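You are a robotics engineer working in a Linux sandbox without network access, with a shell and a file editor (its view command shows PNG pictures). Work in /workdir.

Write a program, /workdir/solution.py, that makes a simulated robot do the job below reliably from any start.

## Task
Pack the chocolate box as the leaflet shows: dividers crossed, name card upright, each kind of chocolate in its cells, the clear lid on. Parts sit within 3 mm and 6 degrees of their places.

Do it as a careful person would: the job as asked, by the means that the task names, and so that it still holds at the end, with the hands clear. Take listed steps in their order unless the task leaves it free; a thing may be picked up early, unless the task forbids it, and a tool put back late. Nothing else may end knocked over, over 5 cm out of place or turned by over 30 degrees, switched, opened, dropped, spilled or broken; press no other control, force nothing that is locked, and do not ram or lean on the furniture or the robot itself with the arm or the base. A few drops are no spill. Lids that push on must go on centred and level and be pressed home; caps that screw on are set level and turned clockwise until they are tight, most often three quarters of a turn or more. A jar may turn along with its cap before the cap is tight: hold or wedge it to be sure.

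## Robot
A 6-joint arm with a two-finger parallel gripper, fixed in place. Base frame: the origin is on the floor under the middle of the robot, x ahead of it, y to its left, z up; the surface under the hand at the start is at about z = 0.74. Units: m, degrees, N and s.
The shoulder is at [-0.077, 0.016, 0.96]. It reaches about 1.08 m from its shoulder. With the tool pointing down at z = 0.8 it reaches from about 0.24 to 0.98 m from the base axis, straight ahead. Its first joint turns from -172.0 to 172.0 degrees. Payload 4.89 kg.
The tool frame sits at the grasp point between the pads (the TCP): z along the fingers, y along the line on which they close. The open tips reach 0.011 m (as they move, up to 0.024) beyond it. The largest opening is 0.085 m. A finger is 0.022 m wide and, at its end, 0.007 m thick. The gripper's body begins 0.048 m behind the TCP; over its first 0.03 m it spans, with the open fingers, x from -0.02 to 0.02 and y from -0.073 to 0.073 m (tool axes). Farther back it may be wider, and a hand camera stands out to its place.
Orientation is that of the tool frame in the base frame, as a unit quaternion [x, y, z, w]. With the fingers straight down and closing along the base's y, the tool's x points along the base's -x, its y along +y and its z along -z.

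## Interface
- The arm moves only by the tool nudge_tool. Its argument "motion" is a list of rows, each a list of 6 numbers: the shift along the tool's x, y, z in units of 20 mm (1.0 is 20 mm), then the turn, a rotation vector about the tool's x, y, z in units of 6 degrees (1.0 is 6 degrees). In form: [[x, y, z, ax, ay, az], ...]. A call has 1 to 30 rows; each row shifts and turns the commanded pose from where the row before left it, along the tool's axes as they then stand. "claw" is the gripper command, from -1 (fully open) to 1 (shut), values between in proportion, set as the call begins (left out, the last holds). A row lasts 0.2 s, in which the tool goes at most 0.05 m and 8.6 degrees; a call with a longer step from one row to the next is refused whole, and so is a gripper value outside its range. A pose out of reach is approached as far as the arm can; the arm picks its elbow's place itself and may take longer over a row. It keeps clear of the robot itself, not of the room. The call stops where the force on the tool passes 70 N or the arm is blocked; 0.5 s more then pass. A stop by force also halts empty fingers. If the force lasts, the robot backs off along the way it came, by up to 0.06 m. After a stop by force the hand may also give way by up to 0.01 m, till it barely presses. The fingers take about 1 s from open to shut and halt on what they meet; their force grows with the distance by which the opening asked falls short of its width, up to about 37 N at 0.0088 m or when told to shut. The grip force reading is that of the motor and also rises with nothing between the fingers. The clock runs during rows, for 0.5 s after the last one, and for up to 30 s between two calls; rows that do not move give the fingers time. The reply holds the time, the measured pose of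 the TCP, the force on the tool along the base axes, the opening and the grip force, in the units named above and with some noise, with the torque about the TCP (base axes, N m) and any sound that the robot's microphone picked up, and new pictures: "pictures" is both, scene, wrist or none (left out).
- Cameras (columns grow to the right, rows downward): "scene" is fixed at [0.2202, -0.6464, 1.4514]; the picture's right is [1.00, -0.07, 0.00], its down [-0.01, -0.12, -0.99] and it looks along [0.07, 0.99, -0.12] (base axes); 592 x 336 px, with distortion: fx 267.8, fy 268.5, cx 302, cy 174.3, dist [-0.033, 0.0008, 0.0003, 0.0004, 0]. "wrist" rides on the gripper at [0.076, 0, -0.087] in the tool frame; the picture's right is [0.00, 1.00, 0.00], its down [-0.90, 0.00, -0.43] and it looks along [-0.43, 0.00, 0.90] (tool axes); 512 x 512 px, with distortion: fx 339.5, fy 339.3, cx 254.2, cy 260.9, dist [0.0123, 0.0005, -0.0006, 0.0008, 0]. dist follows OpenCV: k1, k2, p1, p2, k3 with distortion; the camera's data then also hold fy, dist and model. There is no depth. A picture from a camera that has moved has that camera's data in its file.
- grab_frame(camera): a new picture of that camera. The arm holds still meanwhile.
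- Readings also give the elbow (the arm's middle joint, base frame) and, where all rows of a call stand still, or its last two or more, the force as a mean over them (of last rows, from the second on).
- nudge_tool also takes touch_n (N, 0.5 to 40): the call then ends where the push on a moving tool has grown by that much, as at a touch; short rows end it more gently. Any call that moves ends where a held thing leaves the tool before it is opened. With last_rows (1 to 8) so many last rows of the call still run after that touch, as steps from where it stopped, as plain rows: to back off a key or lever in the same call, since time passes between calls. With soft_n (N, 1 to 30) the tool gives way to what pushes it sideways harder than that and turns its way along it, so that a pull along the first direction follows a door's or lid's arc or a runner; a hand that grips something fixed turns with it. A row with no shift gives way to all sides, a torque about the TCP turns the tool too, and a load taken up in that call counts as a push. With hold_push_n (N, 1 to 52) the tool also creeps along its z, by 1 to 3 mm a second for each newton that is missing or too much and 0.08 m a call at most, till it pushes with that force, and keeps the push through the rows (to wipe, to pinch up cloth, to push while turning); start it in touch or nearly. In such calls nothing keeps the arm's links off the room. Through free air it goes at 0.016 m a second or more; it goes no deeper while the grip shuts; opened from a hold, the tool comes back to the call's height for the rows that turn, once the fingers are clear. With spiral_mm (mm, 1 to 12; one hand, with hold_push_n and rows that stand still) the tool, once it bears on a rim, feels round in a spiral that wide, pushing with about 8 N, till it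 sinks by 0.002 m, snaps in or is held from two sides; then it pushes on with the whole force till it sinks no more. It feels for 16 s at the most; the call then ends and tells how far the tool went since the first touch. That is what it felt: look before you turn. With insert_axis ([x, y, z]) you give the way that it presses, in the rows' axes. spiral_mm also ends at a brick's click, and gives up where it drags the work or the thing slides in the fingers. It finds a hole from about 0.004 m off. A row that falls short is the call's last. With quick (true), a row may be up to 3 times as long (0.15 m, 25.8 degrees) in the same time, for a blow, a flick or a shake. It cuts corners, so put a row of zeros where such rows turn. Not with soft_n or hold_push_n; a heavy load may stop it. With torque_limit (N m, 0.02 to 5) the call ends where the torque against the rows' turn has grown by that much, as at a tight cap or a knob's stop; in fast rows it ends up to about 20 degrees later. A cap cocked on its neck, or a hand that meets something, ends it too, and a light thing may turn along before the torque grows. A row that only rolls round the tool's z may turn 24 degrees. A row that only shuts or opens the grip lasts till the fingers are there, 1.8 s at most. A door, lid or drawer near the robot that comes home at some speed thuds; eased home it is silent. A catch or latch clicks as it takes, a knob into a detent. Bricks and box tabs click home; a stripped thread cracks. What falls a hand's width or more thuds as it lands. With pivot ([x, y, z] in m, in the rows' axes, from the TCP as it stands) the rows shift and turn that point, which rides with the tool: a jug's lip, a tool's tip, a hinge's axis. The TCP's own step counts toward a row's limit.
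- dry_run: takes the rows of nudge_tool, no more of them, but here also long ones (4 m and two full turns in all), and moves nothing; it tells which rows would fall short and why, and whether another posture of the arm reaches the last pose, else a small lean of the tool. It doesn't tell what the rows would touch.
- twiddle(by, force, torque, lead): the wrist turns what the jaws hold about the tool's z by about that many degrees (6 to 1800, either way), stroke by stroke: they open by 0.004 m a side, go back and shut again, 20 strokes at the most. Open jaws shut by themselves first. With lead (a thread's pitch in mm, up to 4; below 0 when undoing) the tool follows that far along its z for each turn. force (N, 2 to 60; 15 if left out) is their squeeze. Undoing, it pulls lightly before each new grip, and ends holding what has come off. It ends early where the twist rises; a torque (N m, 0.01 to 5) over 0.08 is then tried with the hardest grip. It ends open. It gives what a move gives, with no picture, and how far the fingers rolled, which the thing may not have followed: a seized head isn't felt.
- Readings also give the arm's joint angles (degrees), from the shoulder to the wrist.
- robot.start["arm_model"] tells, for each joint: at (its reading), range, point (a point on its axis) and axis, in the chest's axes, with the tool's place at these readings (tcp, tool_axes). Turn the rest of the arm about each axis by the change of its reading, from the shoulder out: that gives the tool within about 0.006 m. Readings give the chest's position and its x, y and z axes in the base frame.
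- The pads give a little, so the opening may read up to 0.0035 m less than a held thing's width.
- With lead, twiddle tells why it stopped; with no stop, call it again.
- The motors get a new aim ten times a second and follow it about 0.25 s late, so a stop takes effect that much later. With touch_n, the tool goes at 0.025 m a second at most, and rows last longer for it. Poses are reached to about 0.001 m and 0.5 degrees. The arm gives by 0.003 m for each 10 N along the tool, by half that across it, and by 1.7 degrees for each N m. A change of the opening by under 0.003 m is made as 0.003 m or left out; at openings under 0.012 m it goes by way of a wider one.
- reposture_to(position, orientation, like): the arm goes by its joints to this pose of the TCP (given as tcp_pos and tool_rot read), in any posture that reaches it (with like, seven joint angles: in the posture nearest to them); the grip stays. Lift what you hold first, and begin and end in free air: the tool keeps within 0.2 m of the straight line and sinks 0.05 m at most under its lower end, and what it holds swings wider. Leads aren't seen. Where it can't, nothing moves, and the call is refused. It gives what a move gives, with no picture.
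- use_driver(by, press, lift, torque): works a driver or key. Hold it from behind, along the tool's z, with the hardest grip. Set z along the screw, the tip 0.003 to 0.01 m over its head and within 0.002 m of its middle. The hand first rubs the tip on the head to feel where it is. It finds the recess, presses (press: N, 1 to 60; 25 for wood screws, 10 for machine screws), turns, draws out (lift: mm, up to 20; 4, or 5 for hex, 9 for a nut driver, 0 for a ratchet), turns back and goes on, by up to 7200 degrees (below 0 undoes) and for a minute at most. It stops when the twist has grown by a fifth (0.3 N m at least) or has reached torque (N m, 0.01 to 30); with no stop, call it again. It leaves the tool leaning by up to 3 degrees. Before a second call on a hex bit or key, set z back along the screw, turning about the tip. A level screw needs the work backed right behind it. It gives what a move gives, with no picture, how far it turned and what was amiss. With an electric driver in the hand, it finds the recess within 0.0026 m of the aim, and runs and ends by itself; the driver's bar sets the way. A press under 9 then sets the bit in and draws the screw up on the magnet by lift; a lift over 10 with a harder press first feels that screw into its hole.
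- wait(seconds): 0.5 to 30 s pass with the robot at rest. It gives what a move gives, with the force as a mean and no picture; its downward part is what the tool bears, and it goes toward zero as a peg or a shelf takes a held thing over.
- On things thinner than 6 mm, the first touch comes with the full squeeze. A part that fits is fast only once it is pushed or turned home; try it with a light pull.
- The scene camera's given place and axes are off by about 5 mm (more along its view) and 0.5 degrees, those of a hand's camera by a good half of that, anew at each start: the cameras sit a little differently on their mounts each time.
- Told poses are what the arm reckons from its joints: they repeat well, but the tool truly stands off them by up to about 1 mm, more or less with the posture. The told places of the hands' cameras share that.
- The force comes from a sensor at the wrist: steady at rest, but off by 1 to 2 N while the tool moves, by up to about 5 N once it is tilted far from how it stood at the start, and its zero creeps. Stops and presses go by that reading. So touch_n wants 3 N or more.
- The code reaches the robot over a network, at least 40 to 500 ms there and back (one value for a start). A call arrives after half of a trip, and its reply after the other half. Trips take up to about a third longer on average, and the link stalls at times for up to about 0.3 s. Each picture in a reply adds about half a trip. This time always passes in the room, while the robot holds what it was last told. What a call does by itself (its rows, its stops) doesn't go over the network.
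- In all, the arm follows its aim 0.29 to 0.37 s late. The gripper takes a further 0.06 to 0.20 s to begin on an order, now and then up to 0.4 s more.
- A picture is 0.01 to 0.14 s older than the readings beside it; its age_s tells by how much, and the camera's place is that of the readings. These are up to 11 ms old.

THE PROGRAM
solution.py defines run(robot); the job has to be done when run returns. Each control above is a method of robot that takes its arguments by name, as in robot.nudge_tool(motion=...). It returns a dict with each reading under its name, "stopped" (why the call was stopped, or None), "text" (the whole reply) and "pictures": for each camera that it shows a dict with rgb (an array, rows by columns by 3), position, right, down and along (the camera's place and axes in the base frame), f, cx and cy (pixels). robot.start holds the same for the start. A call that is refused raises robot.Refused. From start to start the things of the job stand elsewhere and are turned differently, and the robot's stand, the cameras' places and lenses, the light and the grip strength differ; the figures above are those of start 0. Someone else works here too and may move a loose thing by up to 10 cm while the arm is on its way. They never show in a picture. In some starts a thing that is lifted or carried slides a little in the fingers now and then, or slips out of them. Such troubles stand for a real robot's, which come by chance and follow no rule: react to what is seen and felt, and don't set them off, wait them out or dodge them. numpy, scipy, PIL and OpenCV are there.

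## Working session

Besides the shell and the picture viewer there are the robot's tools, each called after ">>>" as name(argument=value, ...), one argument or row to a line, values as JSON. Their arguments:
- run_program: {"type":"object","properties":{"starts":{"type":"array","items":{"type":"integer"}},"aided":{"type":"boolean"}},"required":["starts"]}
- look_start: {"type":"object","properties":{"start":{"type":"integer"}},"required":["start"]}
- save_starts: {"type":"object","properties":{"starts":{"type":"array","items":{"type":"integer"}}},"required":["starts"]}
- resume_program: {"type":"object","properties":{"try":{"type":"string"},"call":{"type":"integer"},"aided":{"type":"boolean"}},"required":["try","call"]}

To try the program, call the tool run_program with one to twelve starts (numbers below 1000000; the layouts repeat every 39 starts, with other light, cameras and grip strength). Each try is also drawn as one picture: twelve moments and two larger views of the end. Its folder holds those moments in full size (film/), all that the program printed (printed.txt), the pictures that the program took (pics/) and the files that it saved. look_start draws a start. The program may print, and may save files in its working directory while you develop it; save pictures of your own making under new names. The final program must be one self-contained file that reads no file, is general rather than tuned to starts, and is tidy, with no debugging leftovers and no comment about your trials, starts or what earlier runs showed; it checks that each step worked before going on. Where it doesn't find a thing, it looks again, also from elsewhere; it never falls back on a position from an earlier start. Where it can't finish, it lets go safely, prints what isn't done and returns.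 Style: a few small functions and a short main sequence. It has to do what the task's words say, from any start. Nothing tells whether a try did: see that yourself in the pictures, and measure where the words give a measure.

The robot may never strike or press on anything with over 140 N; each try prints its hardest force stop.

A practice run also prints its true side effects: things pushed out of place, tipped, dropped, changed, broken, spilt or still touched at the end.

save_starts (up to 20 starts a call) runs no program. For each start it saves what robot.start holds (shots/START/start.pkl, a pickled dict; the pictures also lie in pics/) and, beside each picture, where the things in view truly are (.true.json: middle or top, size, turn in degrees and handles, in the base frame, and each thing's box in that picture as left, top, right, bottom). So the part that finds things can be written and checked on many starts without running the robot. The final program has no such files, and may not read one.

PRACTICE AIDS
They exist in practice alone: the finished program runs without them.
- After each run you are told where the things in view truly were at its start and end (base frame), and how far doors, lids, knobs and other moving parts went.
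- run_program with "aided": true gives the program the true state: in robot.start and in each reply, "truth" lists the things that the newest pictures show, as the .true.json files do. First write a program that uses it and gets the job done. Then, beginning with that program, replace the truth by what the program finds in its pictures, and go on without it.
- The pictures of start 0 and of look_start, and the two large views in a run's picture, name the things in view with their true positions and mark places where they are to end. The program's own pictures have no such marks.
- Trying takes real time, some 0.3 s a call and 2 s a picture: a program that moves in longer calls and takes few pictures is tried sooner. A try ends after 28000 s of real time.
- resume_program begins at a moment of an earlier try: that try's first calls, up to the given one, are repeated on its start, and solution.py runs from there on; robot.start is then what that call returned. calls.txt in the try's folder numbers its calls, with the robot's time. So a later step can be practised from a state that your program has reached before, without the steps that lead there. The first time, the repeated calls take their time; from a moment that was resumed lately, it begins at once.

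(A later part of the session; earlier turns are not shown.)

>>> run_program(
  starts=[100,102,103,104,108,111,112,113,114,115,116,117],
)

```text
start 100: the program ran to its end; ended at 1140 s after 607 calls; force stops 0; side effects: none; picture: runs/017_start100/film.png
truly, at the start (base frame, m): chocolate box middle [0.225, 0.538, 0.751], turned -9.0 degrees; long divider middle [0.0, 0.539, 0.756], turned -9.0 degrees; long divider middle [0.005, 0.571, 0.756], turned -9.0 degrees; short divider middle [0.01, 0.603, 0.756], turned -9.0 degrees; short divider middle [0.015, 0.634, 0.756], turned -9.0 degrees; short divider middle [0.02, 0.666, 0.756], turned -9.0 degrees; name card middle [0.025, 0.698, 0.764], turned -9.0 degrees; dark chocolate middle [0.552, 0.797, 0.754], turned 34.0 degrees; dark chocolate middle [0.178, 0.723, 0.754], turned -175.0 degrees; dark chocolate middle [0.422, 0.83, 0.754], turned 168.0 degrees; dark chocolate middle [0.52, 0.449, 0.754], turned 88.0 degrees; milk chocolate middle [0.601, 0.666, 0.761], turned 98.0 degrees; milk chocolate middle [0.39, 0.51, 0.751], turned 178.0 degrees; milk chocolate middle [0.535, 0.603, 0.761], turned 171.0 degrees; milk chocolate middle [0.321, 0.685, 0.751], turned 125.0 degrees; pink chocolate middle [0.608, 0.802, 0.752], turned -98.0 degrees
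truly, at the end (base frame, m): chocolate box middle [0.227, 0.54, 0.751], turned -8.0 degrees; long divider middle [0.229, 0.556, 0.753], turned 171.0 degrees; long divider middle [0.223, 0.517, 0.753], turned 172.0 degrees; short divider middle [0.186, 0.543, 0.753], turned 82.0 degrees; short divider middle [0.265, 0.531, 0.753], turned 81.0 degrees; name card middle [0.103, 0.664, 0.765], turned -8.0 degrees; dark chocolate middle [0.206, 0.538, 0.759], turned 72.0 degrees; dark chocolate middle [0.28, 0.488, 0.759], turned 102.0 degrees; dark chocolate middle [0.245, 0.533, 0.759], turned 100.0 degrees; dark chocolate middle [0.172, 0.583, 0.759], turned 127.0 degrees; milk chocolate middle [0.285, 0.527, 0.756], turned 171.0 degrees; milk chocolate middle [0.167, 0.544, 0.756], turned 171.0 degrees; milk chocolate middle [0.2, 0.5, 0.756], turned 171.0 degrees; milk chocolate middle [0.252, 0.572, 0.756], turned 171.0 degrees; pink chocolate middle [0.161, 0.506, 0.757], turned -75.0 degrees; pink chocolate middle [0.292, 0.566, 0.757], turned -31.0 degrees
Trying again: it slipped out of the fingers
Trying again: it slipped out of the fingers
Trying again: it slipped out of the fingers
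Trying again: it slipped out of the fingers
Trying again: the lid does not go down
The box is packed.

start 102: the program ran to its end; ended at 1093 s after 579 calls; force stops 0; side effects: none; picture: runs/017_start102/film.png
truly, at the start (base frame, m): chocolate box middle [0.414, 0.604, 0.751], turned -4.0 degrees; long divider middle [0.167, 0.529, 0.756], turned -22.0 degrees; long divider middle [0.179, 0.558, 0.756], turned -22.0 degrees; short divider middle [0.191, 0.588, 0.756], turned -22.0 degrees; short divider middle [0.203, 0.618, 0.756], turned -22.0 degrees; short divider middle [0.214, 0.648, 0.756], turned -22.0 degrees; name card middle [0.226, 0.677, 0.764], turned -22.0 degrees; dark chocolate middle [0.347, 0.45, 0.754], turned 55.0 degrees; dark chocolate middle [0.511, 0.521, 0.753], turned -89.0 degrees; dark chocolate middle [0.807, 0.695, 0.754], turned 99.0 degrees; dark chocolate middle [0.406, 0.45, 0.754], turned -77.0 degrees; milk chocolate middle [0.592, 0.459, 0.751], turned -97.0 degrees; milk chocolate middle [0.776, 0.482, 0.751], turned 179.0 degrees; milk chocolate middle [0.7, 0.562, 0.761], turned 94.0 degrees; milk chocolate middle [0.552, 0.734, 0.751], turned -172.0 degrees; pink chocolate middle [0.569, 0.597, 0.762], turned -119.0 degrees
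truly, at the end (base frame, m): chocolate box middle [0.416, 0.606, 0.751], turned -4.0 degrees; long divider middle [0.418, 0.623, 0.753], turned -4.0 degrees; long divider middle [0.415, 0.583, 0.753], turned -4.0 degrees; short divider middle [0.416, 0.603, 0.753], turned 86.0 degrees; short divider middle [0.377, 0.606, 0.753], turned 86.0 degrees; short divider middle [0.456, 0.6, 0.753], turned 86.0 degrees; name card middle [0.42, 0.668, 0.761], turned -4.0 degrees; dark chocolate middle [0.436, 0.6, 0.759], turned 5.0 degrees; dark chocolate middle [0.472, 0.558, 0.759], turned -121.0 degrees; dark chocolate middle [0.359, 0.646, 0.759], turned 152.0 degrees; dark chocolate middle [0.396, 0.604, 0.759], turned -33.0 degrees; milk chocolate middle [0.476, 0.597, 0.756], turned -4.0 degrees; milk chocolate middle [0.356, 0.606, 0.756], turned -93.0 degrees; milk chocolate middle [0.393, 0.563, 0.756], turned 175.0 degrees; milk chocolate middle [0.439, 0.64, 0.756], turned 177.0 degrees; pink chocolate middle [0.479, 0.637, 0.757], turned -157.0 degrees
The box is packed.

start 103: the program ran to its end; ended at 1331 s after 689 calls; force stops 0; side effects: none; picture: runs/017_start103/film.png
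truly, at the start (base frame, m): chocolate box middle [0.539, 0.504, 0.751], turned -37.0 degrees; long divider middle [0.323, 0.599, 0.756], turned -28.0 degrees; long divider middle [0.338, 0.628, 0.756], turned -28.0 degrees; short divider middle [0.353, 0.656, 0.756], turned -28.0 degrees; short divider middle [0.368, 0.684, 0.756], turned -28.0 degrees; short divider middle [0.383, 0.712, 0.756], turned -28.0 degrees; name card middle [0.398, 0.74, 0.764], turned -28.0 degrees; dark chocolate middle [0.537, 0.226, 0.754], turned -108.0 degrees; dark chocolate middle [0.607, 0.283, 0.754], turned -168.0 degrees; dark chocolate middle [0.73, 0.246, 0.764], turned -140.0 degrees; dark chocolate middle [0.522, 0.313, 0.754], turned 6.0 degrees; milk chocolate middle [0.882, 0.286, 0.751], turned 10.0 degrees; milk chocolate middle [0.358, 0.457, 0.751], turned -106.0 degrees; milk chocolate middle [0.772, 0.511, 0.751], turned -124.0 degrees; milk chocolate middle [0.447, 0.384, 0.751], turned -43.0 degrees; pink chocolate middle [0.809, 0.452, 0.752], turned -95.0 degrees
truly, at the end (base frame, m): chocolate box middle [0.54, 0.503, 0.751], turned -36.0 degrees; long divider middle [0.549, 0.516, 0.753], turned -36.0 degrees; long divider middle [0.526, 0.484, 0.753], turned -36.0 degrees; short divider middle [0.538, 0.5, 0.753], turned 54.0 degrees; short divider middle [0.505, 0.524, 0.753], turned 54.0 degrees; short divider middle [0.57, 0.477, 0.753], turned 53.0 degrees; name card middle [0.576, 0.553, 0.761], turned -37.0 degrees; dark chocolate middle [0.562, 0.432, 0.759], turned -113.0 degrees; dark chocolate middle [0.514, 0.567, 0.759], turned -149.0 degrees; dark chocolate middle [0.553, 0.488, 0.759], turned 170.0 degrees; dark chocolate middle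 [0.521, 0.511, 0.759], turned 45.0 degrees; milk chocolate middle [0.578, 0.52, 0.756], turned 54.0 degrees; milk chocolate middle [0.497, 0.48, 0.756], turned -126.0 degrees; milk chocolate middle [0.585, 0.464, 0.756], turned -127.0 degrees; milk chocolate middle [0.489, 0.536, 0.756], turned -38.0 degrees; pink chocolate middle [0.465, 0.503, 0.757], turned -73.0 degrees
Trying again: it slipped out of the fingers
Trying again: the lid does not go down
Trying again: the lid does not go down
Trying again: the lid does not go down
Trying again: the lid does not go down
Trying again: the lid does not go down
Trying again: the lid does not go down
Trying again: it slipped out of the fingers
Trying again: the lid does not go down
Not done: lid

start 104: the program ran to its end; ended at 1048 s after 532 calls; force stops 0; side effects: none; picture: runs/017_start104/film.png
truly, at the start (base frame, m): chocolate box middle [0.424, 0.596, 0.751], turned 4.0 degrees; long divider middle [0.15, 0.63, 0.756], turned -24.0 degrees; long divider middle [0.163, 0.659, 0.756], turned -24.0 degrees; short divider middle [0.176, 0.688, 0.756], turned -24.0 degrees; short divider middle [0.189, 0.717, 0.756], turned -24.0 degrees; short divider middle [0.202, 0.747, 0.756], turned -24.0 degrees; name card middle [0.215, 0.776, 0.764], turned -24.0 degrees; dark chocolate middle [0.428, 0.368, 0.754], turned 154.0 degrees; dark chocolate middle [0.457, 0.422, 0.754], turned -54.0 degrees; dark chocolate middle [0.768, 0.487, 0.754], turned -23.0 degrees; dark chocolate middle [0.58, 0.747, 0.754], turned 135.0 degrees; milk chocolate middle [0.256, 0.557, 0.751], turned 64.0 degrees; milk chocolate middle [0.75, 0.556, 0.761], turned 59.0 degrees; milk chocolate middle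 [0.625, 0.701, 0.751], turned -118.0 degrees; milk chocolate middle [0.571, 0.413, 0.751], turned -39.0 degrees; pink chocolate middle [0.683, 0.453, 0.752], turned 64.0 degrees
truly, at the end (base frame, m): chocolate box middle [0.423, 0.594, 0.751], turned 4.0 degrees; long divider middle [0.422, 0.61, 0.753], turned -176.0 degrees; long divider middle [0.425, 0.57, 0.753], turned -176.0 degrees; short divider middle [0.424, 0.591, 0.753], turned -87.0 degrees; short divider middle [0.384, 0.588, 0.753], turned -87.0 degrees; short divider middle [0.464, 0.593, 0.753], turned -87.0 degrees; name card middle [0.42, 0.656, 0.761], turned 3.0 degrees; dark chocolate middle [0.486, 0.554, 0.759], turned 127.0 degrees; dark chocolate middle [0.444, 0.59, 0.759], turned -79.0 degrees; dark chocolate middle [0.361, 0.626, 0.759], turned 26.0 degrees; dark chocolate middle [0.403, 0.589, 0.759], turned 170.0 degrees; milk chocolate middle [0.441, 0.631, 0.756], turned 93.0 degrees; milk chocolate middle [0.407, 0.549, 0.756], turned 4.0 degrees; milk chocolate middle [0.485, 0.593, 0.756], turned -176.0 degrees; milk chocolate middle [0.363, 0.587, 0.756], turned 4.0 degrees; pink chocolate middle [0.481, 0.633, 0.757], turned 128.0 degrees
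The box is packed.

start 108: the program ran to its end; ended at 1020 s after 520 calls; force stops 0; side effects: none; picture: runs/017_start108/film.png
truly, at the start (base frame, m): chocolate box middle [0.42, 0.604, 0.751], turned 0.0 degrees; long divider middle [0.195, 0.425, 0.756], turned -4.0 degrees; long divider middle [0.197, 0.457, 0.756], turned -4.0 degrees; short divider middle [0.199, 0.489, 0.756], turned -4.0 degrees; short divider middle [0.201, 0.52, 0.756], turned -4.0 degrees; short divider middle [0.203, 0.552, 0.756], turned -4.0 degrees; name card middle [0.205, 0.584, 0.764], turned -4.0 degrees; dark chocolate middle [0.676, 0.461, 0.754], turned -55.0 degrees; dark chocolate middle [0.429, 0.402, 0.754], turned -14.0 degrees; dark chocolate middle [0.577, 0.404, 0.754], turned 89.0 degrees; dark chocolate middle [0.83, 0.501, 0.754], turned 9.0 degrees; milk chocolate middle [0.282, 0.673, 0.751], turned 108.0 degrees; milk chocolate middle [0.489, 0.488, 0.751], turned 85.0 degrees; milk chocolate middle [0.736, 0.616, 0.761], turned -89.0 degrees; milk chocolate middle [0.78, 0.734, 0.751], turned 147.0 degrees; pink chocolate middle [0.347, 0.462, 0.752], turned 130.0 degrees
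truly, at the end (base frame, m): chocolate box middle [0.421, 0.607, 0.751], turned 0.0 degrees; long divider middle [0.422, 0.623, 0.753], turned 0.0 degrees; long divider middle [0.422, 0.583, 0.753], turned 0.0 degrees; short divider middle [0.422, 0.603, 0.753], turned 90.0 degrees; short divider middle [0.381, 0.603, 0.753], turned 91.0 degrees; short divider middle [0.462, 0.603, 0.753], turned 90.0 degrees; name card middle [0.422, 0.669, 0.761], turned 1.0 degrees; dark chocolate middle [0.44, 0.604, 0.759], turned -82.0 degrees; dark chocolate middle [0.481, 0.564, 0.759], turned -44.0 degrees; dark chocolate middle [0.401, 0.602, 0.759], turned 152.0 degrees; dark chocolate middle [0.36, 0.641, 0.759], turned 52.0 degrees; milk chocolate middle [0.361, 0.603, 0.756], turned -180.0 degrees; milk chocolate middle [0.441, 0.643, 0.756], turned -180.0 degrees; milk chocolate middle [0.401, 0.563, 0.756], turned 0.0 degrees; milk chocolate middle [0.481, 0.605, 0.756], turned 89.0 degrees; pink chocolate middle [0.481, 0.643, 0.757], turned 173.0 degrees
The box is packed.

start 111: the program ran to its end; ended at 1140 s after 599 calls; force stops 0; side effects: none; picture: runs/017_start111/film.png
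truly, at the start (base frame, m): chocolate box middle [0.32, 0.616, 0.751], turned 0.0 degrees; long divider middle [0.121, 0.548, 0.756], turned 25.0 degrees; long divider middle [0.108, 0.577, 0.756], turned 25.0 degrees; short divider middle [0.094, 0.606, 0.756], turned 25.0 degrees; short divider middle [0.081, 0.635, 0.756], turned 25.0 degrees; short divider middle [0.068, 0.664, 0.756], turned 25.0 degrees; name card middle [0.054, 0.693, 0.764], turned 25.0 degrees; dark chocolate middle [0.628, 0.745, 0.754], turned 133.0 degrees; dark chocolate middle [0.547, 0.745, 0.754], turned 165.0 degrees; dark chocolate middle [0.569, 0.717, 0.753], turned 1.0 degrees; dark chocolate middle [0.417, 0.468, 0.754], turned 81.0 degrees; milk chocolate middle [0.361, 0.418, 0.751], turned 120.0 degrees; milk chocolate middle [0.6, 0.499, 0.755], turned -156.0 degrees; milk chocolate middle [0.579, 0.548, 0.761], turned 169.0 degrees; milk chocolate middle [0.581, 0.378, 0.751], turned -145.0 degrees; pink chocolate middle [0.22, 0.475, 0.752], turned 68.0 degrees
truly, at the end (base frame, m): chocolate box middle [0.321, 0.618, 0.751], turned 0.0 degrees; long divider middle [0.321, 0.634, 0.753], turned 0.0 degrees; long divider middle [0.321, 0.594, 0.753], turned 0.0 degrees; short divider middle [0.322, 0.614, 0.753], turned 90.0 degrees; short divider middle [0.281, 0.615, 0.753], turned 90.0 degrees; short divider middle [0.361, 0.614, 0.753], turned 90.0 degrees; name card middle [0.321, 0.68, 0.761], turned 0.0 degrees; dark chocolate middle [0.26, 0.654, 0.759], turned 162.0 degrees; dark chocolate middle [0.341, 0.614, 0.759], turned 62.0 degrees; dark chocolate middle [0.382, 0.573, 0.759], turned -28.0 degrees; dark chocolate middle [0.3, 0.613, 0.759],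 turned 126.0 degrees; milk chocolate middle [0.342, 0.654, 0.756], turned 180.0 degrees; milk chocolate middle [0.301, 0.574, 0.756], turned 0.0 degrees; milk chocolate middle [0.381, 0.613, 0.756], turned 178.0 degrees; milk chocolate middle [0.261, 0.614, 0.756], turned -91.0 degrees; pink chocolate middle [0.381, 0.654, 0.757], turned 99.0 degrees
The box is packed.

start 112: the program ran to its end; ended at 1058 s after 557 calls; force stops 0; side effects: none; picture: runs/017_start112/film.png
truly, at the start (base frame, m): chocolate box middle [0.781, 0.021, 0.751], turned -90.0 degrees; long divider middle [0.782, 0.317, 0.756], turned -119.0 degrees; long divider middle [0.81, 0.302, 0.756], turned -119.0 degrees; name card middle [0.922, 0.241, 0.764], turned -119.0 degrees; dark chocolate middle [0.862, -0.127, 0.764], turned -99.0 degrees; dark chocolate middle [0.795, -0.419, 0.754], turned -94.0 degrees; dark chocolate middle [0.648, 0.112, 0.754], turned -59.0 degrees; dark chocolate middle [0.686, -0.309, 0.754], turned -139.0 degrees; milk chocolate middle [0.973, -0.088, 0.751], turned -21.0 degrees; milk chocolate middle [0.864, -0.262, 0.761], turned -85.0 degrees; milk chocolate middle [0.767, -0.295, 0.761], turned 139.0 degrees; milk chocolate middle [0.656, -0.06, 0.751], turned -40.0 degrees; pink chocolate middle [0.952, -0.269, 0.752], turned 77.0 degrees; pink chocolate middle [0.566, -0.19, 0.752], turned -171.0 degrees; white chocolate middle [0.943, -0.173, 0.75], turned -52.0 degrees; white chocolate middle [0.594, 0.016, 0.75], turned -98.0 degrees
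truly, at the end (base frame, m): chocolate box middle [0.783, 0.019, 0.751], turned -90.0 degrees; long divider middle [0.799, 0.019, 0.753], turned 90.0 degrees; long divider middle [0.759, 0.019, 0.753], turned 90.0 degrees; short divider middle [0.779, 0.019, 0.753], turned -180.0 degrees; short divider middle [0.779, 0.059, 0.753], turned -180.0 degrees; short divider middle [0.78, -0.02, 0.753], turned -180.0 degrees; name card middle [0.867, 0.106, 0.746], turned -84.0 degrees; dark chocolate middle [0.779, 0.0, 0.759], turned -172.0 degrees; dark chocolate middle [0.819, 0.08, 0.759], turned -47.0 degrees; dark chocolate middle [0.779, 0.04, 0.759], turned -61.0 degrees; dark chocolate middle [0.739, -0.042, 0.759], turned 93.0 degrees; milk chocolate middle [0.739, 0.039, 0.756], turned 0.0 degrees; milk chocolate middle [0.779, -0.041, 0.756], turned -90.0 degrees; milk chocolate middle [0.819, 0.0, 0.756], turned -179.0 degrees; milk chocolate middle [0.778, 0.08, 0.756], turned 0.0 degrees; pink chocolate middle [0.737, 0.079, 0.757], turned 107.0 degrees
Trying again: it slipped out of the fingers
Trying again: it slipped out of the fingers
Trying again: no dark chocolate is where one seemed to be
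Trying again: no dark chocolate is where one seemed to be
Trying again: no dark chocolate is where one seemed to be
Trying again: no dark chocolate is where one seemed to be
Trying again: no dark chocolate is where one seemed to be
The box is packed.

start 113: the program ran to its end; ended at 986 s after 528 calls; force stops 0; side effects: none; picture: runs/017_start113/film.png
truly, at the start (base frame, m): chocolate box middle [0.457, 0.6, 0.751], turned -8.0 degrees; long divider middle [0.188, 0.511, 0.756], turned -16.0 degrees; long divider middle [0.196, 0.542, 0.756], turned -16.0 degrees; short divider middle [0.205, 0.572, 0.756], turned -16.0 degrees; short divider middle [0.214, 0.603, 0.756], turned -16.0 degrees; short divider middle [0.222, 0.634, 0.756], turned -16.0 degrees; name card middle [0.231, 0.665, 0.764], turned -16.0 degrees; dark chocolate middle [0.42, 0.374, 0.754], turned -40.0 degrees; dark chocolate middle [0.519, 0.387, 0.754], turned -120.0 degrees; dark chocolate middle [0.666, 0.736, 0.754], turned -149.0 degrees; dark chocolate middle [0.615, 0.646, 0.764], turned 20.0 degrees; milk chocolate middle [0.715, 0.598, 0.761], turned -24.0 degrees; milk chocolate middle [0.605, 0.714, 0.751], turned 172.0 degrees; milk chocolate middle [0.521, 0.483, 0.751], turned 39.0 degrees; milk chocolate middle [0.857, 0.62, 0.751], turned -87.0 degrees; pink chocolate middle [0.623, 0.415, 0.752], turned -161.0 degrees
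truly, at the end (base frame, m): chocolate box middle [0.458, 0.601, 0.751], turned -7.0 degrees; long divider middle [0.46, 0.617, 0.753], turned -7.0 degrees; long divider middle [0.455, 0.578, 0.753], turned -7.0 degrees; short divider middle [0.458, 0.598, 0.753], turned 83.0 degrees; short divider middle [0.418, 0.603, 0.753], turned 83.0 degrees; short divider middle [0.498, 0.593, 0.753], turned 83.0 degrees; name card middle [0.466, 0.663, 0.761], turned -7.0 degrees; dark chocolate middle [0.513, 0.55, 0.759], turned -76.0 degrees; dark chocolate middle [0.477, 0.594, 0.759], turned -159.0 degrees; dark chocolate middle [0.404, 0.644, 0.759], turned -123.0 degrees; dark chocolate middle [0.439, 0.599, 0.759], turned 56.0 degrees; milk chocolate middle [0.518, 0.59, 0.756], turned -7.0 degrees; milk chocolate middle [0.483, 0.634, 0.756], turned 174.0 degrees; milk chocolate middle [0.399, 0.604, 0.756], turned 83.0 degrees; milk chocolate middle [0.434, 0.56, 0.756], turned -7.0 degrees; pink chocolate middle [0.522, 0.628, 0.757], turned -106.0 degrees
The box is packed.

start 114: the program ran to its end; ended at 995 s after 508 calls; force stops 0; side effects: none; picture: runs/017_start114/film.png
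truly, at the start (base frame, m): chocolate box middle [0.42, 0.604, 0.751], turned 0.0 degrees; long divider middle [0.238, 0.43, 0.756], turned 3.0 degrees; long divider middle [0.236, 0.462, 0.756], turned 3.0 degrees; short divider middle [0.234, 0.494, 0.756], turned 3.0 degrees; short divider middle [0.233, 0.526, 0.756], turned 3.0 degrees; short divider middle [0.231, 0.558, 0.756], turned 3.0 degrees; name card middle [0.229, 0.59, 0.764], turned 3.0 degrees; dark chocolate middle [0.352, 0.473, 0.754], turned 112.0 degrees; dark chocolate middle [0.829, 0.632, 0.754], turned -180.0 degrees; dark chocolate middle [0.529, 0.433, 0.754], turned -5.0 degrees; dark chocolate middle [0.678, 0.533, 0.764], turned -141.0 degrees; milk chocolate middle [0.731, 0.579, 0.761], turned -102.0 degrees; milk chocolate middle [0.492, 0.778, 0.751], turned 43.0 degrees; milk chocolate middle [0.856, 0.547, 0.751], turned 32.0 degrees; pink chocolate middle [0.8, 0.584, 0.752], turned -118.0 degrees; pink chocolate middle [0.461, 0.46, 0.752], turned 109.0 degrees
truly, at the end (base frame, m): chocolate box middle [0.421, 0.604, 0.751], turned 0.0 degrees; long divider middle [0.422, 0.62, 0.753], turned 0.0 degrees; long divider middle [0.422, 0.58, 0.753], turned 0.0 degrees; short divider middle [0.422, 0.6, 0.753], turned 90.0 degrees; short divider middle [0.381, 0.601, 0.753], turned 90.0 degrees; short divider middle [0.462, 0.601, 0.753], turned 90.0 degrees; name card middle [0.422, 0.666, 0.761], turned 0.0 degrees; dark chocolate middle [0.441, 0.599, 0.759], turned 64.0 degrees; dark chocolate middle [0.401, 0.599, 0.759], turned -117.0 degrees; dark chocolate middle [0.36, 0.64, 0.759], turned 48.0 degrees; dark chocolate middle [0.481, 0.56, 0.759], turned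 -173.0 degrees; milk chocolate middle [0.401, 0.56, 0.756], turned 2.0 degrees; milk chocolate middle [0.482, 0.6, 0.756], turned -89.0 degrees; milk chocolate middle [0.441, 0.64, 0.756], turned -90.0 degrees; milk chocolate middle [0.362, 0.6, 0.756], turned 88.0 degrees; pink chocolate middle [0.361, 0.56, 0.757], turned -93.0 degrees
Trying again: it slipped out of the fingers
The box is packed.

start 115: the program ran to its end; ended at 997 s after 525 calls; force stops 0; side effects: none; picture: runs/017_start115/film.png
truly, at the start (base frame, m): chocolate box middle [0.315, 0.607, 0.751], turned 5.0 degrees; long divider middle [0.079, 0.527, 0.756], turned 15.0 degrees; long divider middle [0.071, 0.558, 0.756], turned 15.0 degrees; short divider middle [0.063, 0.589, 0.756], turned 15.0 degrees; short divider middle [0.055, 0.62, 0.756], turned 15.0 degrees; short divider middle [0.047, 0.651, 0.756], turned 15.0 degrees; name card middle [0.038, 0.682, 0.764], turned 15.0 degrees; dark chocolate middle [0.244, 0.445, 0.754], turned 19.0 degrees; dark chocolate middle [0.58, 0.602, 0.764], turned -112.0 degrees; dark chocolate middle [0.702, 0.671, 0.754], turned -5.0 degrees; dark chocolate middle [0.671, 0.354, 0.754], turned -55.0 degrees; milk chocolate middle [0.454, 0.568, 0.761], turned -171.0 degrees; milk chocolate middle [0.447, 0.523, 0.761], turned 3.0 degrees; milk chocolate middle [0.401, 0.389, 0.751], turned -109.0 degrees; milk chocolate middle [0.298, 0.433, 0.751], turned -128.0 degrees; pink chocolate middle [0.52, 0.398, 0.752], turned 40.0 degrees
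truly, at the end (base frame, m): chocolate box middle [0.318, 0.608, 0.751], turned 5.0 degrees; long divider middle [0.316, 0.624, 0.753], turned 5.0 degrees; long divider middle [0.32, 0.584, 0.753], turned 5.0 degrees; short divider middle [0.318, 0.605, 0.753], turned 95.0 degrees; short divider middle [0.279, 0.601, 0.753], turned 95.0 degrees; short divider middle [0.358, 0.608, 0.753], turned 95.0 degrees; name card middle [0.313, 0.67, 0.761], turned 5.0 degrees; dark chocolate middle [0.382, 0.57, 0.759], turned -21.0 degrees; dark chocolate middle [0.339, 0.605, 0.759], turned -150.0 degrees; dark chocolate middle [0.298, 0.601, 0.759], turned 48.0 degrees; dark chocolate middle [0.255, 0.638, 0.759], turned 11.0 degrees; milk chocolate middle [0.379, 0.609, 0.756], turned -176.0 degrees; milk chocolate middle [0.303, 0.562, 0.756], turned 95.0 degrees; milk chocolate middle [0.334, 0.646, 0.756], turned -85.0 degrees; milk chocolate middle [0.259, 0.599, 0.756], turned -84.0 degrees; pink chocolate middle [0.262, 0.559, 0.757], turned 74.0 degrees
Trying again: it slipped out of the fingers
The box is packed.

start 116: the program ran to its end; ended at 998 s after 540 calls; force stops 0; side effects: none; picture: runs/017_start116/film.png
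truly, at the start (base frame, m): chocolate box middle [0.37, 0.604, 0.751], turned 0.0 degrees; long divider middle [0.155, 0.546, 0.756], turned 6.0 degrees; long divider middle [0.152, 0.578, 0.756], turned 6.0 degrees; short divider middle [0.148, 0.61, 0.756], turned 6.0 degrees; short divider middle [0.145, 0.642, 0.756], turned 6.0 degrees; short divider middle [0.141, 0.674, 0.756], turned 6.0 degrees; name card middle [0.138, 0.705, 0.764], turned 6.0 degrees; dark chocolate middle [0.212, 0.457, 0.754], turned -29.0 degrees; dark chocolate middle [0.506, 0.641, 0.764], turned 89.0 degrees; dark chocolate middle [0.619, 0.756, 0.754], turned -175.0 degrees; dark chocolate middle [0.526, 0.752, 0.754], turned -75.0 degrees; milk chocolate middle [0.271, 0.741, 0.751], turned -84.0 degrees; milk chocolate middle [0.551, 0.651, 0.761], turned 53.0 degrees; milk chocolate middle [0.34, 0.456, 0.751], turned 105.0 degrees; milk chocolate middle [0.528, 0.368, 0.751], turned 169.0 degrees; pink chocolate middle [0.271, 0.49, 0.752], turned 142.0 degrees
truly, at the end (base frame, m): chocolate box middle [0.37, 0.604, 0.751], turned 0.0 degrees; long divider middle [0.37, 0.621, 0.753], turned 0.0 degrees; long divider middle [0.37, 0.581, 0.753], turned 0.0 degrees; short divider middle [0.37, 0.601, 0.753], turned 90.0 degrees; short divider middle [0.33, 0.601, 0.753], turned 90.0 degrees; short divider middle [0.41, 0.601, 0.753], turned 90.0 degrees; name card middle [0.37, 0.666, 0.761], turned 0.0 degrees; dark chocolate middle [0.31, 0.64, 0.759], turned -13.0 degrees; dark chocolate middle [0.43, 0.561, 0.759], turned 45.0 degrees; dark chocolate middle [0.389, 0.6, 0.759], turned 137.0 degrees; dark chocolate middle [0.35, 0.6, 0.759], turned -45.0 degrees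; milk chocolate middle [0.431, 0.6, 0.756], turned -90.0 degrees; milk chocolate middle [0.351, 0.561, 0.756], turned 90.0 degrees; milk chocolate middle [0.31, 0.6, 0.756], turned -180.0 degrees; milk chocolate middle [0.391, 0.639, 0.756], turned -91.0 degrees; pink chocolate middle [0.311, 0.56, 0.757], turned 141.0 degrees
Trying again: no pink chocolate is where one seemed to be
The box is packed.

start 117: the program ran to its end; ended at 1431 s after 767 calls; force stops 0; side effects: none; picture: runs/017_start117/film.png
truly, at the start (base frame, m): chocolate box middle [0.394, 0.652, 0.751], turned -10.0 degrees; long divider middle [0.177, 0.687, 0.756], turned -12.0 degrees; long divider middle [0.184, 0.718, 0.756], turned -12.0 degrees; short divider middle [0.19, 0.75, 0.756], turned -12.0 degrees; short divider middle [0.197, 0.781, 0.756], turned -12.0 degrees; short divider middle [0.203, 0.812, 0.756], turned -12.0 degrees; name card middle [0.21, 0.843, 0.764], turned -12.0 degrees; dark chocolate middle [0.374, 0.42, 0.754], turned -148.0 degrees; dark chocolate middle [0.659, 0.638, 0.764], turned 39.0 degrees; dark chocolate middle [0.725, 0.485, 0.754], turned 144.0 degrees; milk chocolate middle [0.695, 0.768, 0.751], turned 81.0 degrees; milk chocolate middle [0.578, 0.445, 0.751], turned 3.0 degrees; milk chocolate middle [0.507, 0.473, 0.751], turned 3.0 degrees; milk chocolate middle [0.359, 0.521, 0.751], turned -158.0 degrees; pink chocolate middle [0.72, 0.641, 0.762], turned 102.0 degrees; white chocolate middle [0.652, 0.443, 0.75], turned -35.0 degrees
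truly, at the end (base frame, m): chocolate box middle [0.408, 0.651, 0.751], turned -9.0 degrees; long divider middle [0.411, 0.667, 0.753], turned -9.0 degrees; long divider middle [0.405, 0.628, 0.753], turned -9.0 degrees; short divider middle [0.408, 0.648, 0.753], turned 81.0 degrees; short divider middle [0.368, 0.655, 0.753], turned 80.0 degrees; short divider middle [0.448, 0.641, 0.753], turned 80.0 degrees; name card middle [0.419, 0.712, 0.761], turned -9.0 degrees; dark chocolate middle [0.355, 0.696, 0.759], turned -178.0 degrees; milk chocolate middle [0.434, 0.684, 0.756], turned 81.0 degrees; pink chocolate middle [0.474, 0.677, 0.757], turned 152.0 degrees; white chocolate middle [0.395, 0.69, 0.755], turned 147.0 degrees; clear lid middle [0.421, 0.829, 0.767], turned 1.0 degrees; divider holder middle [0.193, 0.765, 0.746], turned -12.0 degrees; chocolate chart middle [0.671, 0.953, 0.838], turned -7.0 degrees; leaflet middle [0.202, 1.017, 0.873], turned 1.0 degrees; marble slab middle [0.65, 0.65, 0.745], turned 0.0 degrees
Trying again: the lid does not go down
Trying again: the lid does not go down
Trying again: the lid does not go down
Trying again: the lid does not go down
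Trying again: the lid does not go down
Trying again: the lid does not go down
Trying again: the lid does not go down
Trying again: the lid does not go down
Not done: lid
```

```bash
cd /workdir && for s in 100 103 112 114 115; do echo == $s; grep -n -B3 -A3 "left the tool\|slipped" runs/017_start$s/dev.txt | grep -v "^[0-9]*- fit(" | cut -c1-200 | grep "#\|TROUBLE" | head -24; done
```

```text
== 100
96-   #91 nudge_tool {'touch_n': 6} tcp [0.0094, 0.6017, 0.7804] F [0.3, -0.5, 0.5] w 0.0184 g 0.0 STOP None []
98-   #92 nudge_tool {'claw': 1.0} tcp [0.0094, 0.6017, 0.7804] F [0.1, -0.4, 0.7] w 0.0027 g 32.9 STOP None []
99:   #94 nudge_tool {} tcp [0.0103, 0.6014, 0.8109] F [0.0, 0.0, 0.4] w 0.0 g 27.7 STOP stopped in row 4: the held thing left the tool; the commanded pose is now the measured one []
100: take_part TROUBLE it slipped out of the fingers
101: fit_part TROUBLE it slipped out of the fingers
103-   #96 nudge_tool {'claw': -1.0} tcp [0.0101, 0.601, 0.8559] F [0.2, 0.1, -0.1] w 0.0852 g 0.1 STOP None []
104-  look #99 by look_at t=210.0
170-   #152 nudge_tool {'claw': 1.0} tcp [0.0136, 0.6339, 0.7804] F [0.0, -0.5, 0.3] w 0.0027 g 33.0 STOP None []
172:   #155 nudge_tool {} tcp [0.0499, 0.614, 0.8551] F [-0.4, -0.6, 0.5] w 0.0 g 30.3 STOP stopped in row 5: the held thing left the tool; the commanded pose is now the measured one []
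173: insert TROUBLE it slipped out of the fingers
174: fit_part TROUBLE it slipped out of the fingers
176-   #157 nudge_tool {'claw': -1.0} tcp [0.0499, 0.6141, 0.8551] F [-0.5, 0.0, 0.3] w 0.0852 g 0.2 STOP None []
177-  look #160 by look_at t=314.9
243-   #216 nudge_tool {'claw': 1.0} tcp [0.023, 0.6988, 0.7972] F [-0.3, -0.2, 0.9] w 0.0027 g 32.8 STOP None []
245:   #219 nudge_tool {} tcp [0.1748, 0.6288, 0.8546] F [-0.6, -0.3, 0.1] w 0.0 g 27.7 STOP stopped in row 7: the held thing left the tool; the commanded pose is now the measured one []
246: insert TROUBLE it slipped out of the fingers
247: fit_part TROUBLE it slipped out of the fingers
249-   #221 nudge_tool {'claw': -1.0} tcp [0.175, 0.6288, 0.8547] F [0.0, -0.2, 0.7] w 0.0848 g 0.0 STOP None []
250-  look #224 by look_at t=432.4
486-   #428 nudge_tool {'touch_n': 4} tcp [0.5345, 0.6031, 0.7864] F [-0.5, 0.1, 0.4] w 0.0325 g 0.0 STOP None []
488-   #429 nudge_tool {'claw': 1.0} tcp [0.5345, 0.6031, 0.7865] F [-0.2, 0.2, 0.8] w 0.0245 g 37.7 STOP None []
489:   #431 nudge_tool {} tcp [0.5343, 0.6027, 0.8163] F [0.2, -0.3, 0.3] w 0.0 g 17.2 STOP stopped in row 4: the held thing left the tool; the commanded pose is now the measured one []
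490: pick_chocolate TROUBLE it slipped out of the fingers
492-   #433 nudge_tool {'claw': -1.0} tcp [0.5343, 0.603, 0.855] F [0.1, -0.1, -0.3] w 0.0852 g 0.0 STOP None []
== 103
401-   #350 nudge_tool {'claw': 1.0} tcp [0.3578, 0.4562, 0.7778] F [-0.2, -0.6, 0.8] w 0.0244 g 43.4 STOP None []
403:   #353 nudge_tool {} tcp [0.492, 0.4614, 0.8553] F [-0.2, -0.8, -0.1] w 0.0 g 35.8 STOP stopped in row 7: the held thing left the tool; the commanded pose is now the measured one []
404: set_in_cell TROUBLE it slipped out of the fingers
406-   #355 nudge_tool {'claw': -1.0} tcp [0.492, 0.4614, 0.8553] F [-0.4, -0.4, -0.1] w 0.0853 g 0.1 STOP None []
407-  look #358 by look_at t=677.9
768-   #659 nudge_tool {'touch_n': 5} tcp [0.6617, 0.6473, 0.8031] F [-0.1, -0.9, 0.3] w 0.0284 g 0.1 STOP None []
770-   #660 nudge_tool {'claw': 1.0} tcp [0.6617, 0.6473, 0.8034] F [0.2, -0.6, -0.2] w 0.016 g 43.8 STOP None []
771:   #662 nudge_tool {} tcp [0.6619, 0.6477, 0.8399] F [0.3, -1.0, -0.7] w 0.0 g 32.2 STOP stopped in row 5: the held thing left the tool; the commanded pose is now the measured one []
772: take_lid TROUBLE it slipped out of the fingers
773: close_box TROUBLE it slipped out of the fingers
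775-   #664 nudge_tool {'claw': -1.0} tcp [0.6618, 0.6477, 0.8549] F [0.2, -0.9, -0.6] w 0.0853 g 0.2 STOP None []
776-  look #667 by look_at t=1286.2
== 112
186-   #166 nudge_tool {'claw': 1.0} tcp [0.9211, 0.2413, 0.796] F [0.3, 0.0, 1.0] w 0.0031 g 19.5 STOP None []
188:   #169 nudge_tool {} tcp [0.8445, 0.0222, 0.8487] F [0.5, 0.0, 0.9] w 0.0 g 16.9 STOP stopped in row 9: the held thing left the tool; the commanded pose is now the measured one []
189: insert TROUBLE it slipped out of the fingers
190: fit_part TROUBLE it slipped out of the fingers
192-   #171 nudge_tool {'claw': -1.0} tcp [0.8445, 0.0226, 0.8546] F [0.3, 0.2, 0.4] w 0.0851 g 0.0 STOP None []
193-  look #174 by look_at t=341.1
548-   #453 nudge_tool {'claw': 1.0} tcp [0.6862, -0.3084, 0.7772] F [0.8, 0.6, 0.7] w 0.026 g 23.9 STOP None []
550:   #456 nudge_tool {} tcp [0.7386, -0.0394, 0.8418] F [0.6, 1.2, 0.5] w 0.0 g 19.5 STOP stopped in row 11: the held thing left the tool; the commanded pose is now the measured one []
551: set_in_cell TROUBLE it slipped out of the fingers
553-   #458 nudge_tool {'claw': -1.0} tcp [0.7384, -0.0396, 0.8551] F [0.4, 0.2, -0.3] w 0.0851 g 0.0 STOP None []
554-  look #461 by look_at t=847.6
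== 114
373-   #331 nudge_tool {'claw': 1.0} tcp [0.6779, 0.533, 0.7871] F [-0.3, 0.4, 0.5] w 0.0256 g 36.5 STOP None []
375:   #334 nudge_tool {} tcp [0.5698, 0.5629, 0.8556] F [-0.1, 0.4, 0.1] w 0.0 g 29.3 STOP stopped in row 6: the held thing left the tool; the commanded pose is now the measured one []
376: set_in_cell TROUBLE it slipped out of the fingers
378-   #336 nudge_tool {'claw': -1.0} tcp [0.57, 0.5627, 0.8555] F [-0.4, 0.5, -0.1] w 0.0853 g 0.0 STOP None []
379-  look #339 by look_at t=670.5
== 115
475-   #408 nudge_tool {'touch_n': 4} tcp [0.448, 0.5227, 0.7872] F [0.4, 0.0, 0.3] w 0.0317 g 0.0 STOP None []
477-   #409 nudge_tool {'claw': 1.0} tcp [0.448, 0.5227, 0.7873] F [0.6, 0.1, 0.5] w 0.0247 g 28.0 STOP None []
478:   #411 nudge_tool {} tcp [0.4476, 0.5223, 0.817] F [0.8, 0.5, -0.8] w 0.0 g 16.4 STOP stopped in row 4: the held thing left the tool; the commanded pose is now the measured one []
479: pick_chocolate TROUBLE it slipped out of the fingers
481-   #413 nudge_tool {'claw': -1.0} tcp [0.4476, 0.5222, 0.855] F [0.0, 0.3, -0.4] w 0.0852 g 0.0 STOP None []
482-  look #416 by look_at t=789.2
```

View /workdir/runs/017_start117/film.png

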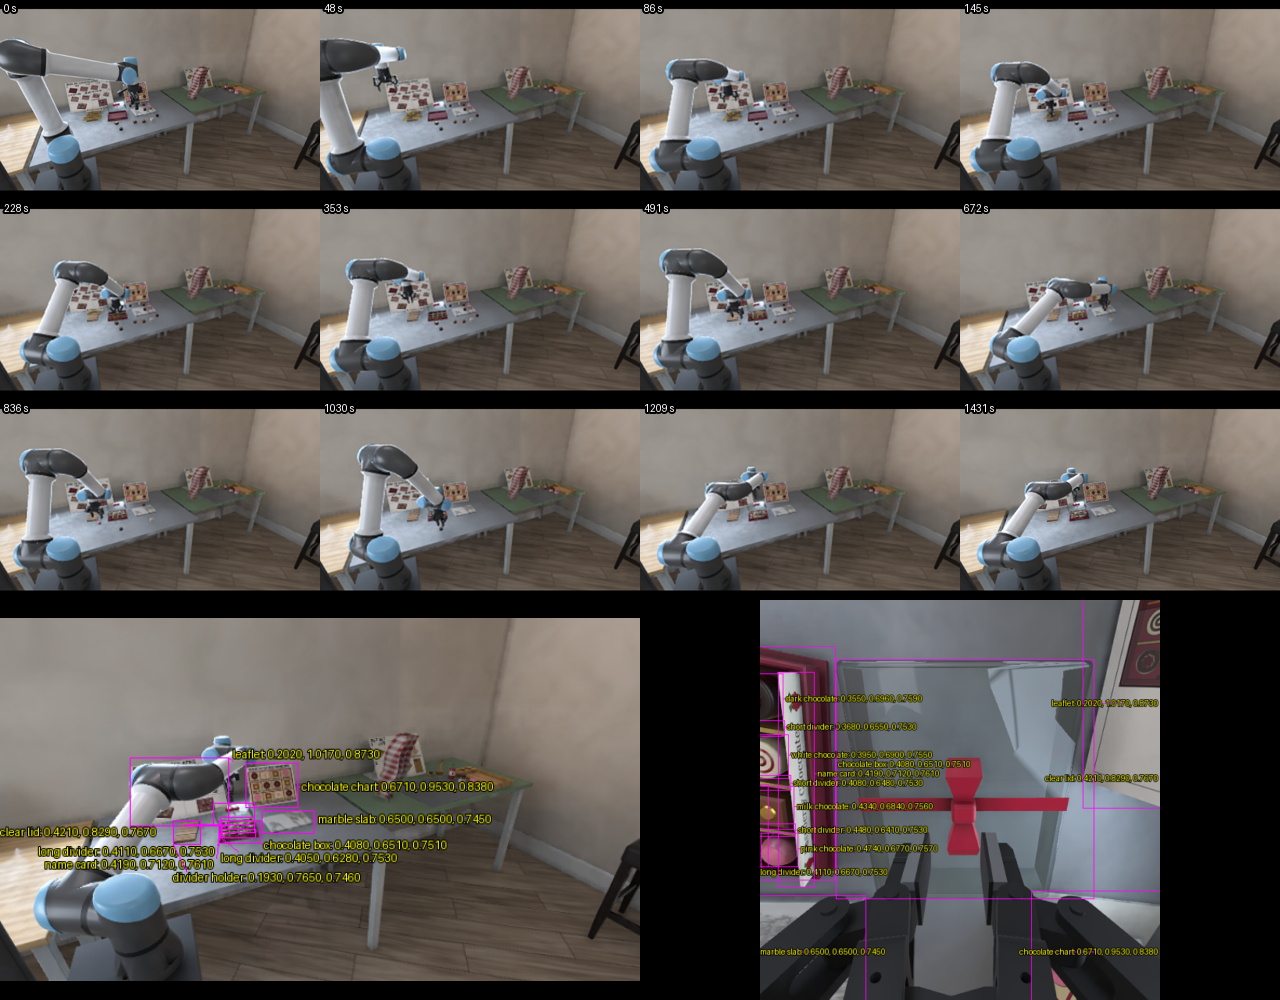

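```bash
cd /workdir && for s in 117 103 100 102; do echo == $s; grep -A16 "^ plan_lid" runs/017_start$s/dev.txt | grep -v claw | head -17 | cut -c1-250; grep -h "^ lower" runs/017_start$s/dev.txt | tail -9 | awk '{printf "%s ", $(NF-1)}'; echo; done
```

```text
== 117
 plan_lid(.) -> ([0.0, 0.0, 63.5] yaw 180.00 tilt 180.0, 0.0160) [0.0s]
  look #567 by take_lid t=1068.1
 fit(lid [420.2, 829.6, 740.0] yaw 0.14 tilt 0.0, (.), [420.2, 829.6, 740.0] yaw 0.14 tilt 0.0, 0.0020, (10, 5, 3)) -> ([420.0, 829.6, 740.0] yaw 0.16 tilt 0.0, 0.9962) [0.0s]
  look #569 by take_lid t=1070.5
 fit(lid [420.0, 829.6, 740.0] yaw 0.16 tilt 0.0, (.), [420.0, 829.6, 740.0] yaw 0.16 tilt 0.0, 0.0020, (10, 5, 3)) -> ([419.6, 829.3, 740.0] yaw 0.12 tilt 0.0, 0.9966) [0.0s]
   #570 nudge_tool {'touch_n': 5} tcp [0.4201, 0.8294, 0.8032] F [-0.6, -0.6, 0.3] w 0.0281 g 0.0 STOP None []
 lower(., [419.6, 829.3, 803.5] yaw -179.88 tilt 180.0, 5) -> -0.0003 [0.0s]
  look #574 by take_lid t=1079.0
 fit(lid [419.6, 829.3, 740.0] yaw 0.12 tilt 0.0, (.), [418.4, 825.1, 789.8] yaw 0.12 tilt 0.0, 0.0020, (10, 5, 3)) -> ([418.2, 824.5, 789.8] yaw 0.13 tilt 0.0, 0.9464) [0.0s]
 take_lid(., .) -> [0.8, -0.6, 63.4] yaw -179.90 tilt 179.9 [0.5s]
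  look #576 by hover t=1082.4
 fit(box [395.2, 652.0, 740.0] yaw -9.93 tilt 0.0, (.), [395.2, 652.0, 740.0] yaw -9.93 tilt 0.0, 0.0007, (6, 3, 3)) -> ([398.0, 651.1, 740.0] yaw -9.94 tilt 0.0, 0.7897) [0.0s]
 track(box [398.0, 651.1, 740.0] yaw -9.94 tilt 0.0, .) -> True [0.0s]
   #578 nudge_tool {'touch_n': 6} tcp [0.3989, 0.6523, 0.812] F [-1.1, -0.2, -0.7] w 0.0158 g 23.1 STOP stopped in row 20: the force on the tool changed by as much as was asked; the commanded pose now lies on the row's line, as far along as the tool 
 lower(., [398.8, 651.7, 805.4] yaw 170.16 tilt 179.9, 6, 0.0020) -> 0.0066 [0.0s]
--
 plan_lid(.) -> ([0.0, 0.0, 63.5] yaw 180.00 tilt 180.0, 0.0160) [0.0s]
-0.0003 0.0060 0.0020 -0.0003 0.0059 0.0003 -0.0001 0.0064 0.0020 
== 103
 plan_lid(.) -> ([0.0, 0.0, 63.5] yaw 180.00 tilt 180.0, 0.0160) [0.0s]
  look #496 by take_lid t=936.9
 fit(lid [660.1, 652.0, 740.0] yaw 125.93 tilt 0.0, (.), [660.1, 652.0, 740.0] yaw 125.93 tilt 0.0, 0.0020, (10, 5, 3)) -> ([660.4, 651.3, 740.0] yaw 125.95 tilt 0.0, 0.9926) [0.0s]
  look #498 by take_lid t=939.1
 fit(lid [660.4, 651.3, 740.0] yaw 125.95 tilt 0.0, (.), [660.4, 651.3, 740.0] yaw 125.95 tilt 0.0, 0.0020, (10, 5, 3)) -> ([660.4, 651.1, 740.0] yaw 125.93 tilt 0.0, 0.9603) [0.0s]
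   #499 nudge_tool {'touch_n': 5} tcp [0.66, 0.6514, 0.8029] F [0.0, -0.6, -0.4] w 0.0284 g 0.0 STOP None []
 lower(., [660.4, 651.1, 803.5] yaw -54.07 tilt 180.0, 5) -> -0.0006 [0.0s]
  look #503 by take_lid t=948.0
 fit(lid [660.4, 651.1, 740.0] yaw 125.93 tilt 0.0, (.), [660.5, 652.0, 789.2] yaw 125.93 tilt 0.1, 0.0020, (10, 5, 3)) -> ([660.0, 651.3, 789.2] yaw 125.88 tilt 0.1, 0.9957) [0.0s]
 take_lid(., .) -> [0.7, 0.4, 63.0] yaw 179.87 tilt 179.7 [0.4s]
  look #505 by hover t=954.6
 fit(box [539.6, 504.0, 740.0] yaw -36.49 tilt 0.0, (.), [539.6, 504.0, 740.0] yaw -36.49 tilt 0.0, 0.0007, (6, 3, 3)) -> ([541.8, 502.4, 740.0] yaw -36.57 tilt 0.0, 0.7861) [0.0s]
 track(box [541.8, 502.4, 740.0] yaw -36.57 tilt 0.0, .) -> True [0.0s]
   #507 nudge_tool {'touch_n': 6} tcp [0.5427, 0.5015, 0.8242] F [0.3, -0.7, -1.1] w 0.016 g 43.7 STOP stopped in row 13: the force on the tool changed by as much as was asked; the commanded pose now lies on the row's line, as far along as the tool g
 lower(., [542.0, 501.4, 805.0] yaw 143.29 tilt 179.7, 6, 0.0020) -> 0.0192 [0.0s]
--
 plan_lid(.) -> ([0.0, 0.0, 63.5] yaw 180.00 tilt 180.0, 0.0160) [0.0s]
0.0135 0.0144 -0.0003 0.0203 0.0006 -0.0004 -0.0000 0.0293 0.0024 
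== 100
 plan_lid(.) -> ([0.0, 0.0, 63.5] yaw 180.00 tilt 180.0, 0.0160) [0.0s]
  look #562 by take_lid t=1053.4
 fit(lid [269.9, 829.6, 740.0] yaw -0.02 tilt 0.0, (.), [269.9, 829.6, 740.0] yaw -0.02 tilt 0.0, 0.0020, (10, 5, 3)) -> ([269.5, 829.9, 740.0] yaw 0.00 tilt 0.0, 0.9924) [0.0s]
  look #564 by take_lid t=1055.8
 fit(lid [269.5, 829.9, 740.0] yaw 0.00 tilt 0.0, (.), [269.5, 829.9, 740.0] yaw 0.00 tilt 0.0, 0.0020, (10, 5, 3)) -> ([269.1, 830.1, 740.0] yaw 0.09 tilt 0.0, 0.9966) [0.0s]
   #565 nudge_tool {'touch_n': 5} tcp [0.2694, 0.8295, 0.8029] F [0.2, -0.3, 0.5] w 0.0281 g 0.1 STOP None []
 lower(., [269.1, 830.1, 803.5] yaw -179.91 tilt 180.0, 5) -> -0.0006 [0.0s]
  look #569 by take_lid t=1064.7
 fit(lid [269.1, 830.1, 740.0] yaw 0.09 tilt 0.0, (.), [269.0, 830.6, 789.4] yaw 0.09 tilt 0.1, 0.0020, (10, 5, 3)) -> ([269.0, 830.2, 789.4] yaw 0.07 tilt 0.1, 1.0000) [0.0s]
 take_lid(., .) -> [0.3, 0.1, 63.1] yaw -179.85 tilt 179.9 [0.5s]
  look #571 by hover t=1068.9
 fit(box [225.2, 539.5, 740.0] yaw -8.54 tilt 0.0, (.), [225.2, 539.5, 740.0] yaw -8.54 tilt 0.0, 0.0007, (6, 3, 3)) -> ([225.6, 539.7, 740.0] yaw -8.66 tilt 0.0, 0.7286) [0.0s]
 track(box [225.6, 539.7, 740.0] yaw -8.66 tilt 0.0, .) -> True [0.0s]
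   #573 nudge_tool {'touch_n': 6} tcp [0.2268, 0.5393, 0.8133] F [-0.3, -0.2, 1.2] w 0.016 g 37.6 STOP stopped in row 19: the force on the tool changed by as much as was asked; the commanded pose now lies on the row's line, as far along as the tool g
 lower(., [225.9, 539.4, 805.1] yaw 171.50 tilt 179.9, 6, 0.0020) -> 0.0082 [0.0s]
--
 plan_lid(.) -> ([0.0, 0.0, 63.5] yaw 180.00 tilt 180.0, 0.0160) [0.0s]
-0.0006 -0.0010 -0.0004 -0.0003 -0.0006 0.0082 0.0048 -0.0005 0.0031 
== 102
 plan_lid(.) -> ([0.0, 0.0, 63.5] yaw 180.00 tilt 180.0, 0.0160) [0.0s]
  look #560 by take_lid t=1057.8
 fit(lid [419.6, 779.5, 740.0] yaw 0.14 tilt 0.0, (.), [419.6, 779.5, 740.0] yaw 0.14 tilt 0.0, 0.0020, (10, 5, 3)) -> ([419.7, 779.5, 740.0] yaw 0.11 tilt 0.0, 0.9925) [0.0s]
  look #562 by take_lid t=1060.0
 fit(lid [419.7, 779.5, 740.0] yaw 0.11 tilt 0.0, (.), [419.7, 779.5, 740.0] yaw 0.11 tilt 0.0, 0.0020, (10, 5, 3)) -> ([419.3, 779.5, 740.0] yaw 0.07 tilt 0.0, 0.9966) [0.1s]
   #563 nudge_tool {'touch_n': 5} tcp [0.4199, 0.7798, 0.8037] F [-1.0, 0.9, -0.4] w 0.0277 g 0.2 STOP None []
 lower(., [419.3, 779.5, 803.5] yaw -179.93 tilt 180.0, 5) -> 0.0002 [0.0s]
  look #567 by take_lid t=1068.4
 fit(lid [419.3, 779.5, 740.0] yaw 0.07 tilt 0.0, (.), [419.3, 779.2, 789.1] yaw 0.07 tilt 0.1, 0.0020, (10, 5, 3)) -> ([419.0, 778.7, 789.1] yaw 0.08 tilt 0.1, 0.9783) [0.0s]
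 take_lid(., .) -> [1.1, -0.5, 63.8] yaw -179.74 tilt 179.7 [0.5s]
  look #569 by hover t=1071.8
 fit(box [413.6, 605.6, 740.0] yaw -4.19 tilt 0.0, (.), [413.6, 605.6, 740.0] yaw -4.19 tilt 0.0, 0.0007, (6, 3, 3)) -> ([415.9, 605.7, 740.0] yaw -4.10 tilt 0.0, 0.7337) [0.0s]
 track(box [415.9, 605.7, 740.0] yaw -4.10 tilt 0.0, .) -> True [0.0s]
   #571 nudge_tool {'touch_n': 6} tcp [0.4171, 0.6063, 0.8107] F [-1.8, 0.2, -0.8] w 0.016 g 23.6 STOP stopped in row 20: the force on the tool changed by as much as was asked; the commanded pose now lies on the row's line, as far along as the tool g
 lower(., [416.9, 606.4, 805.8] yaw 176.16 tilt 179.7, 6, 0.0020) -> 0.0049 [0.0s]
0.0003 0.0003 0.0006 -0.0000 0.0044 0.0000 -0.0009 0.0002 0.0049 
```

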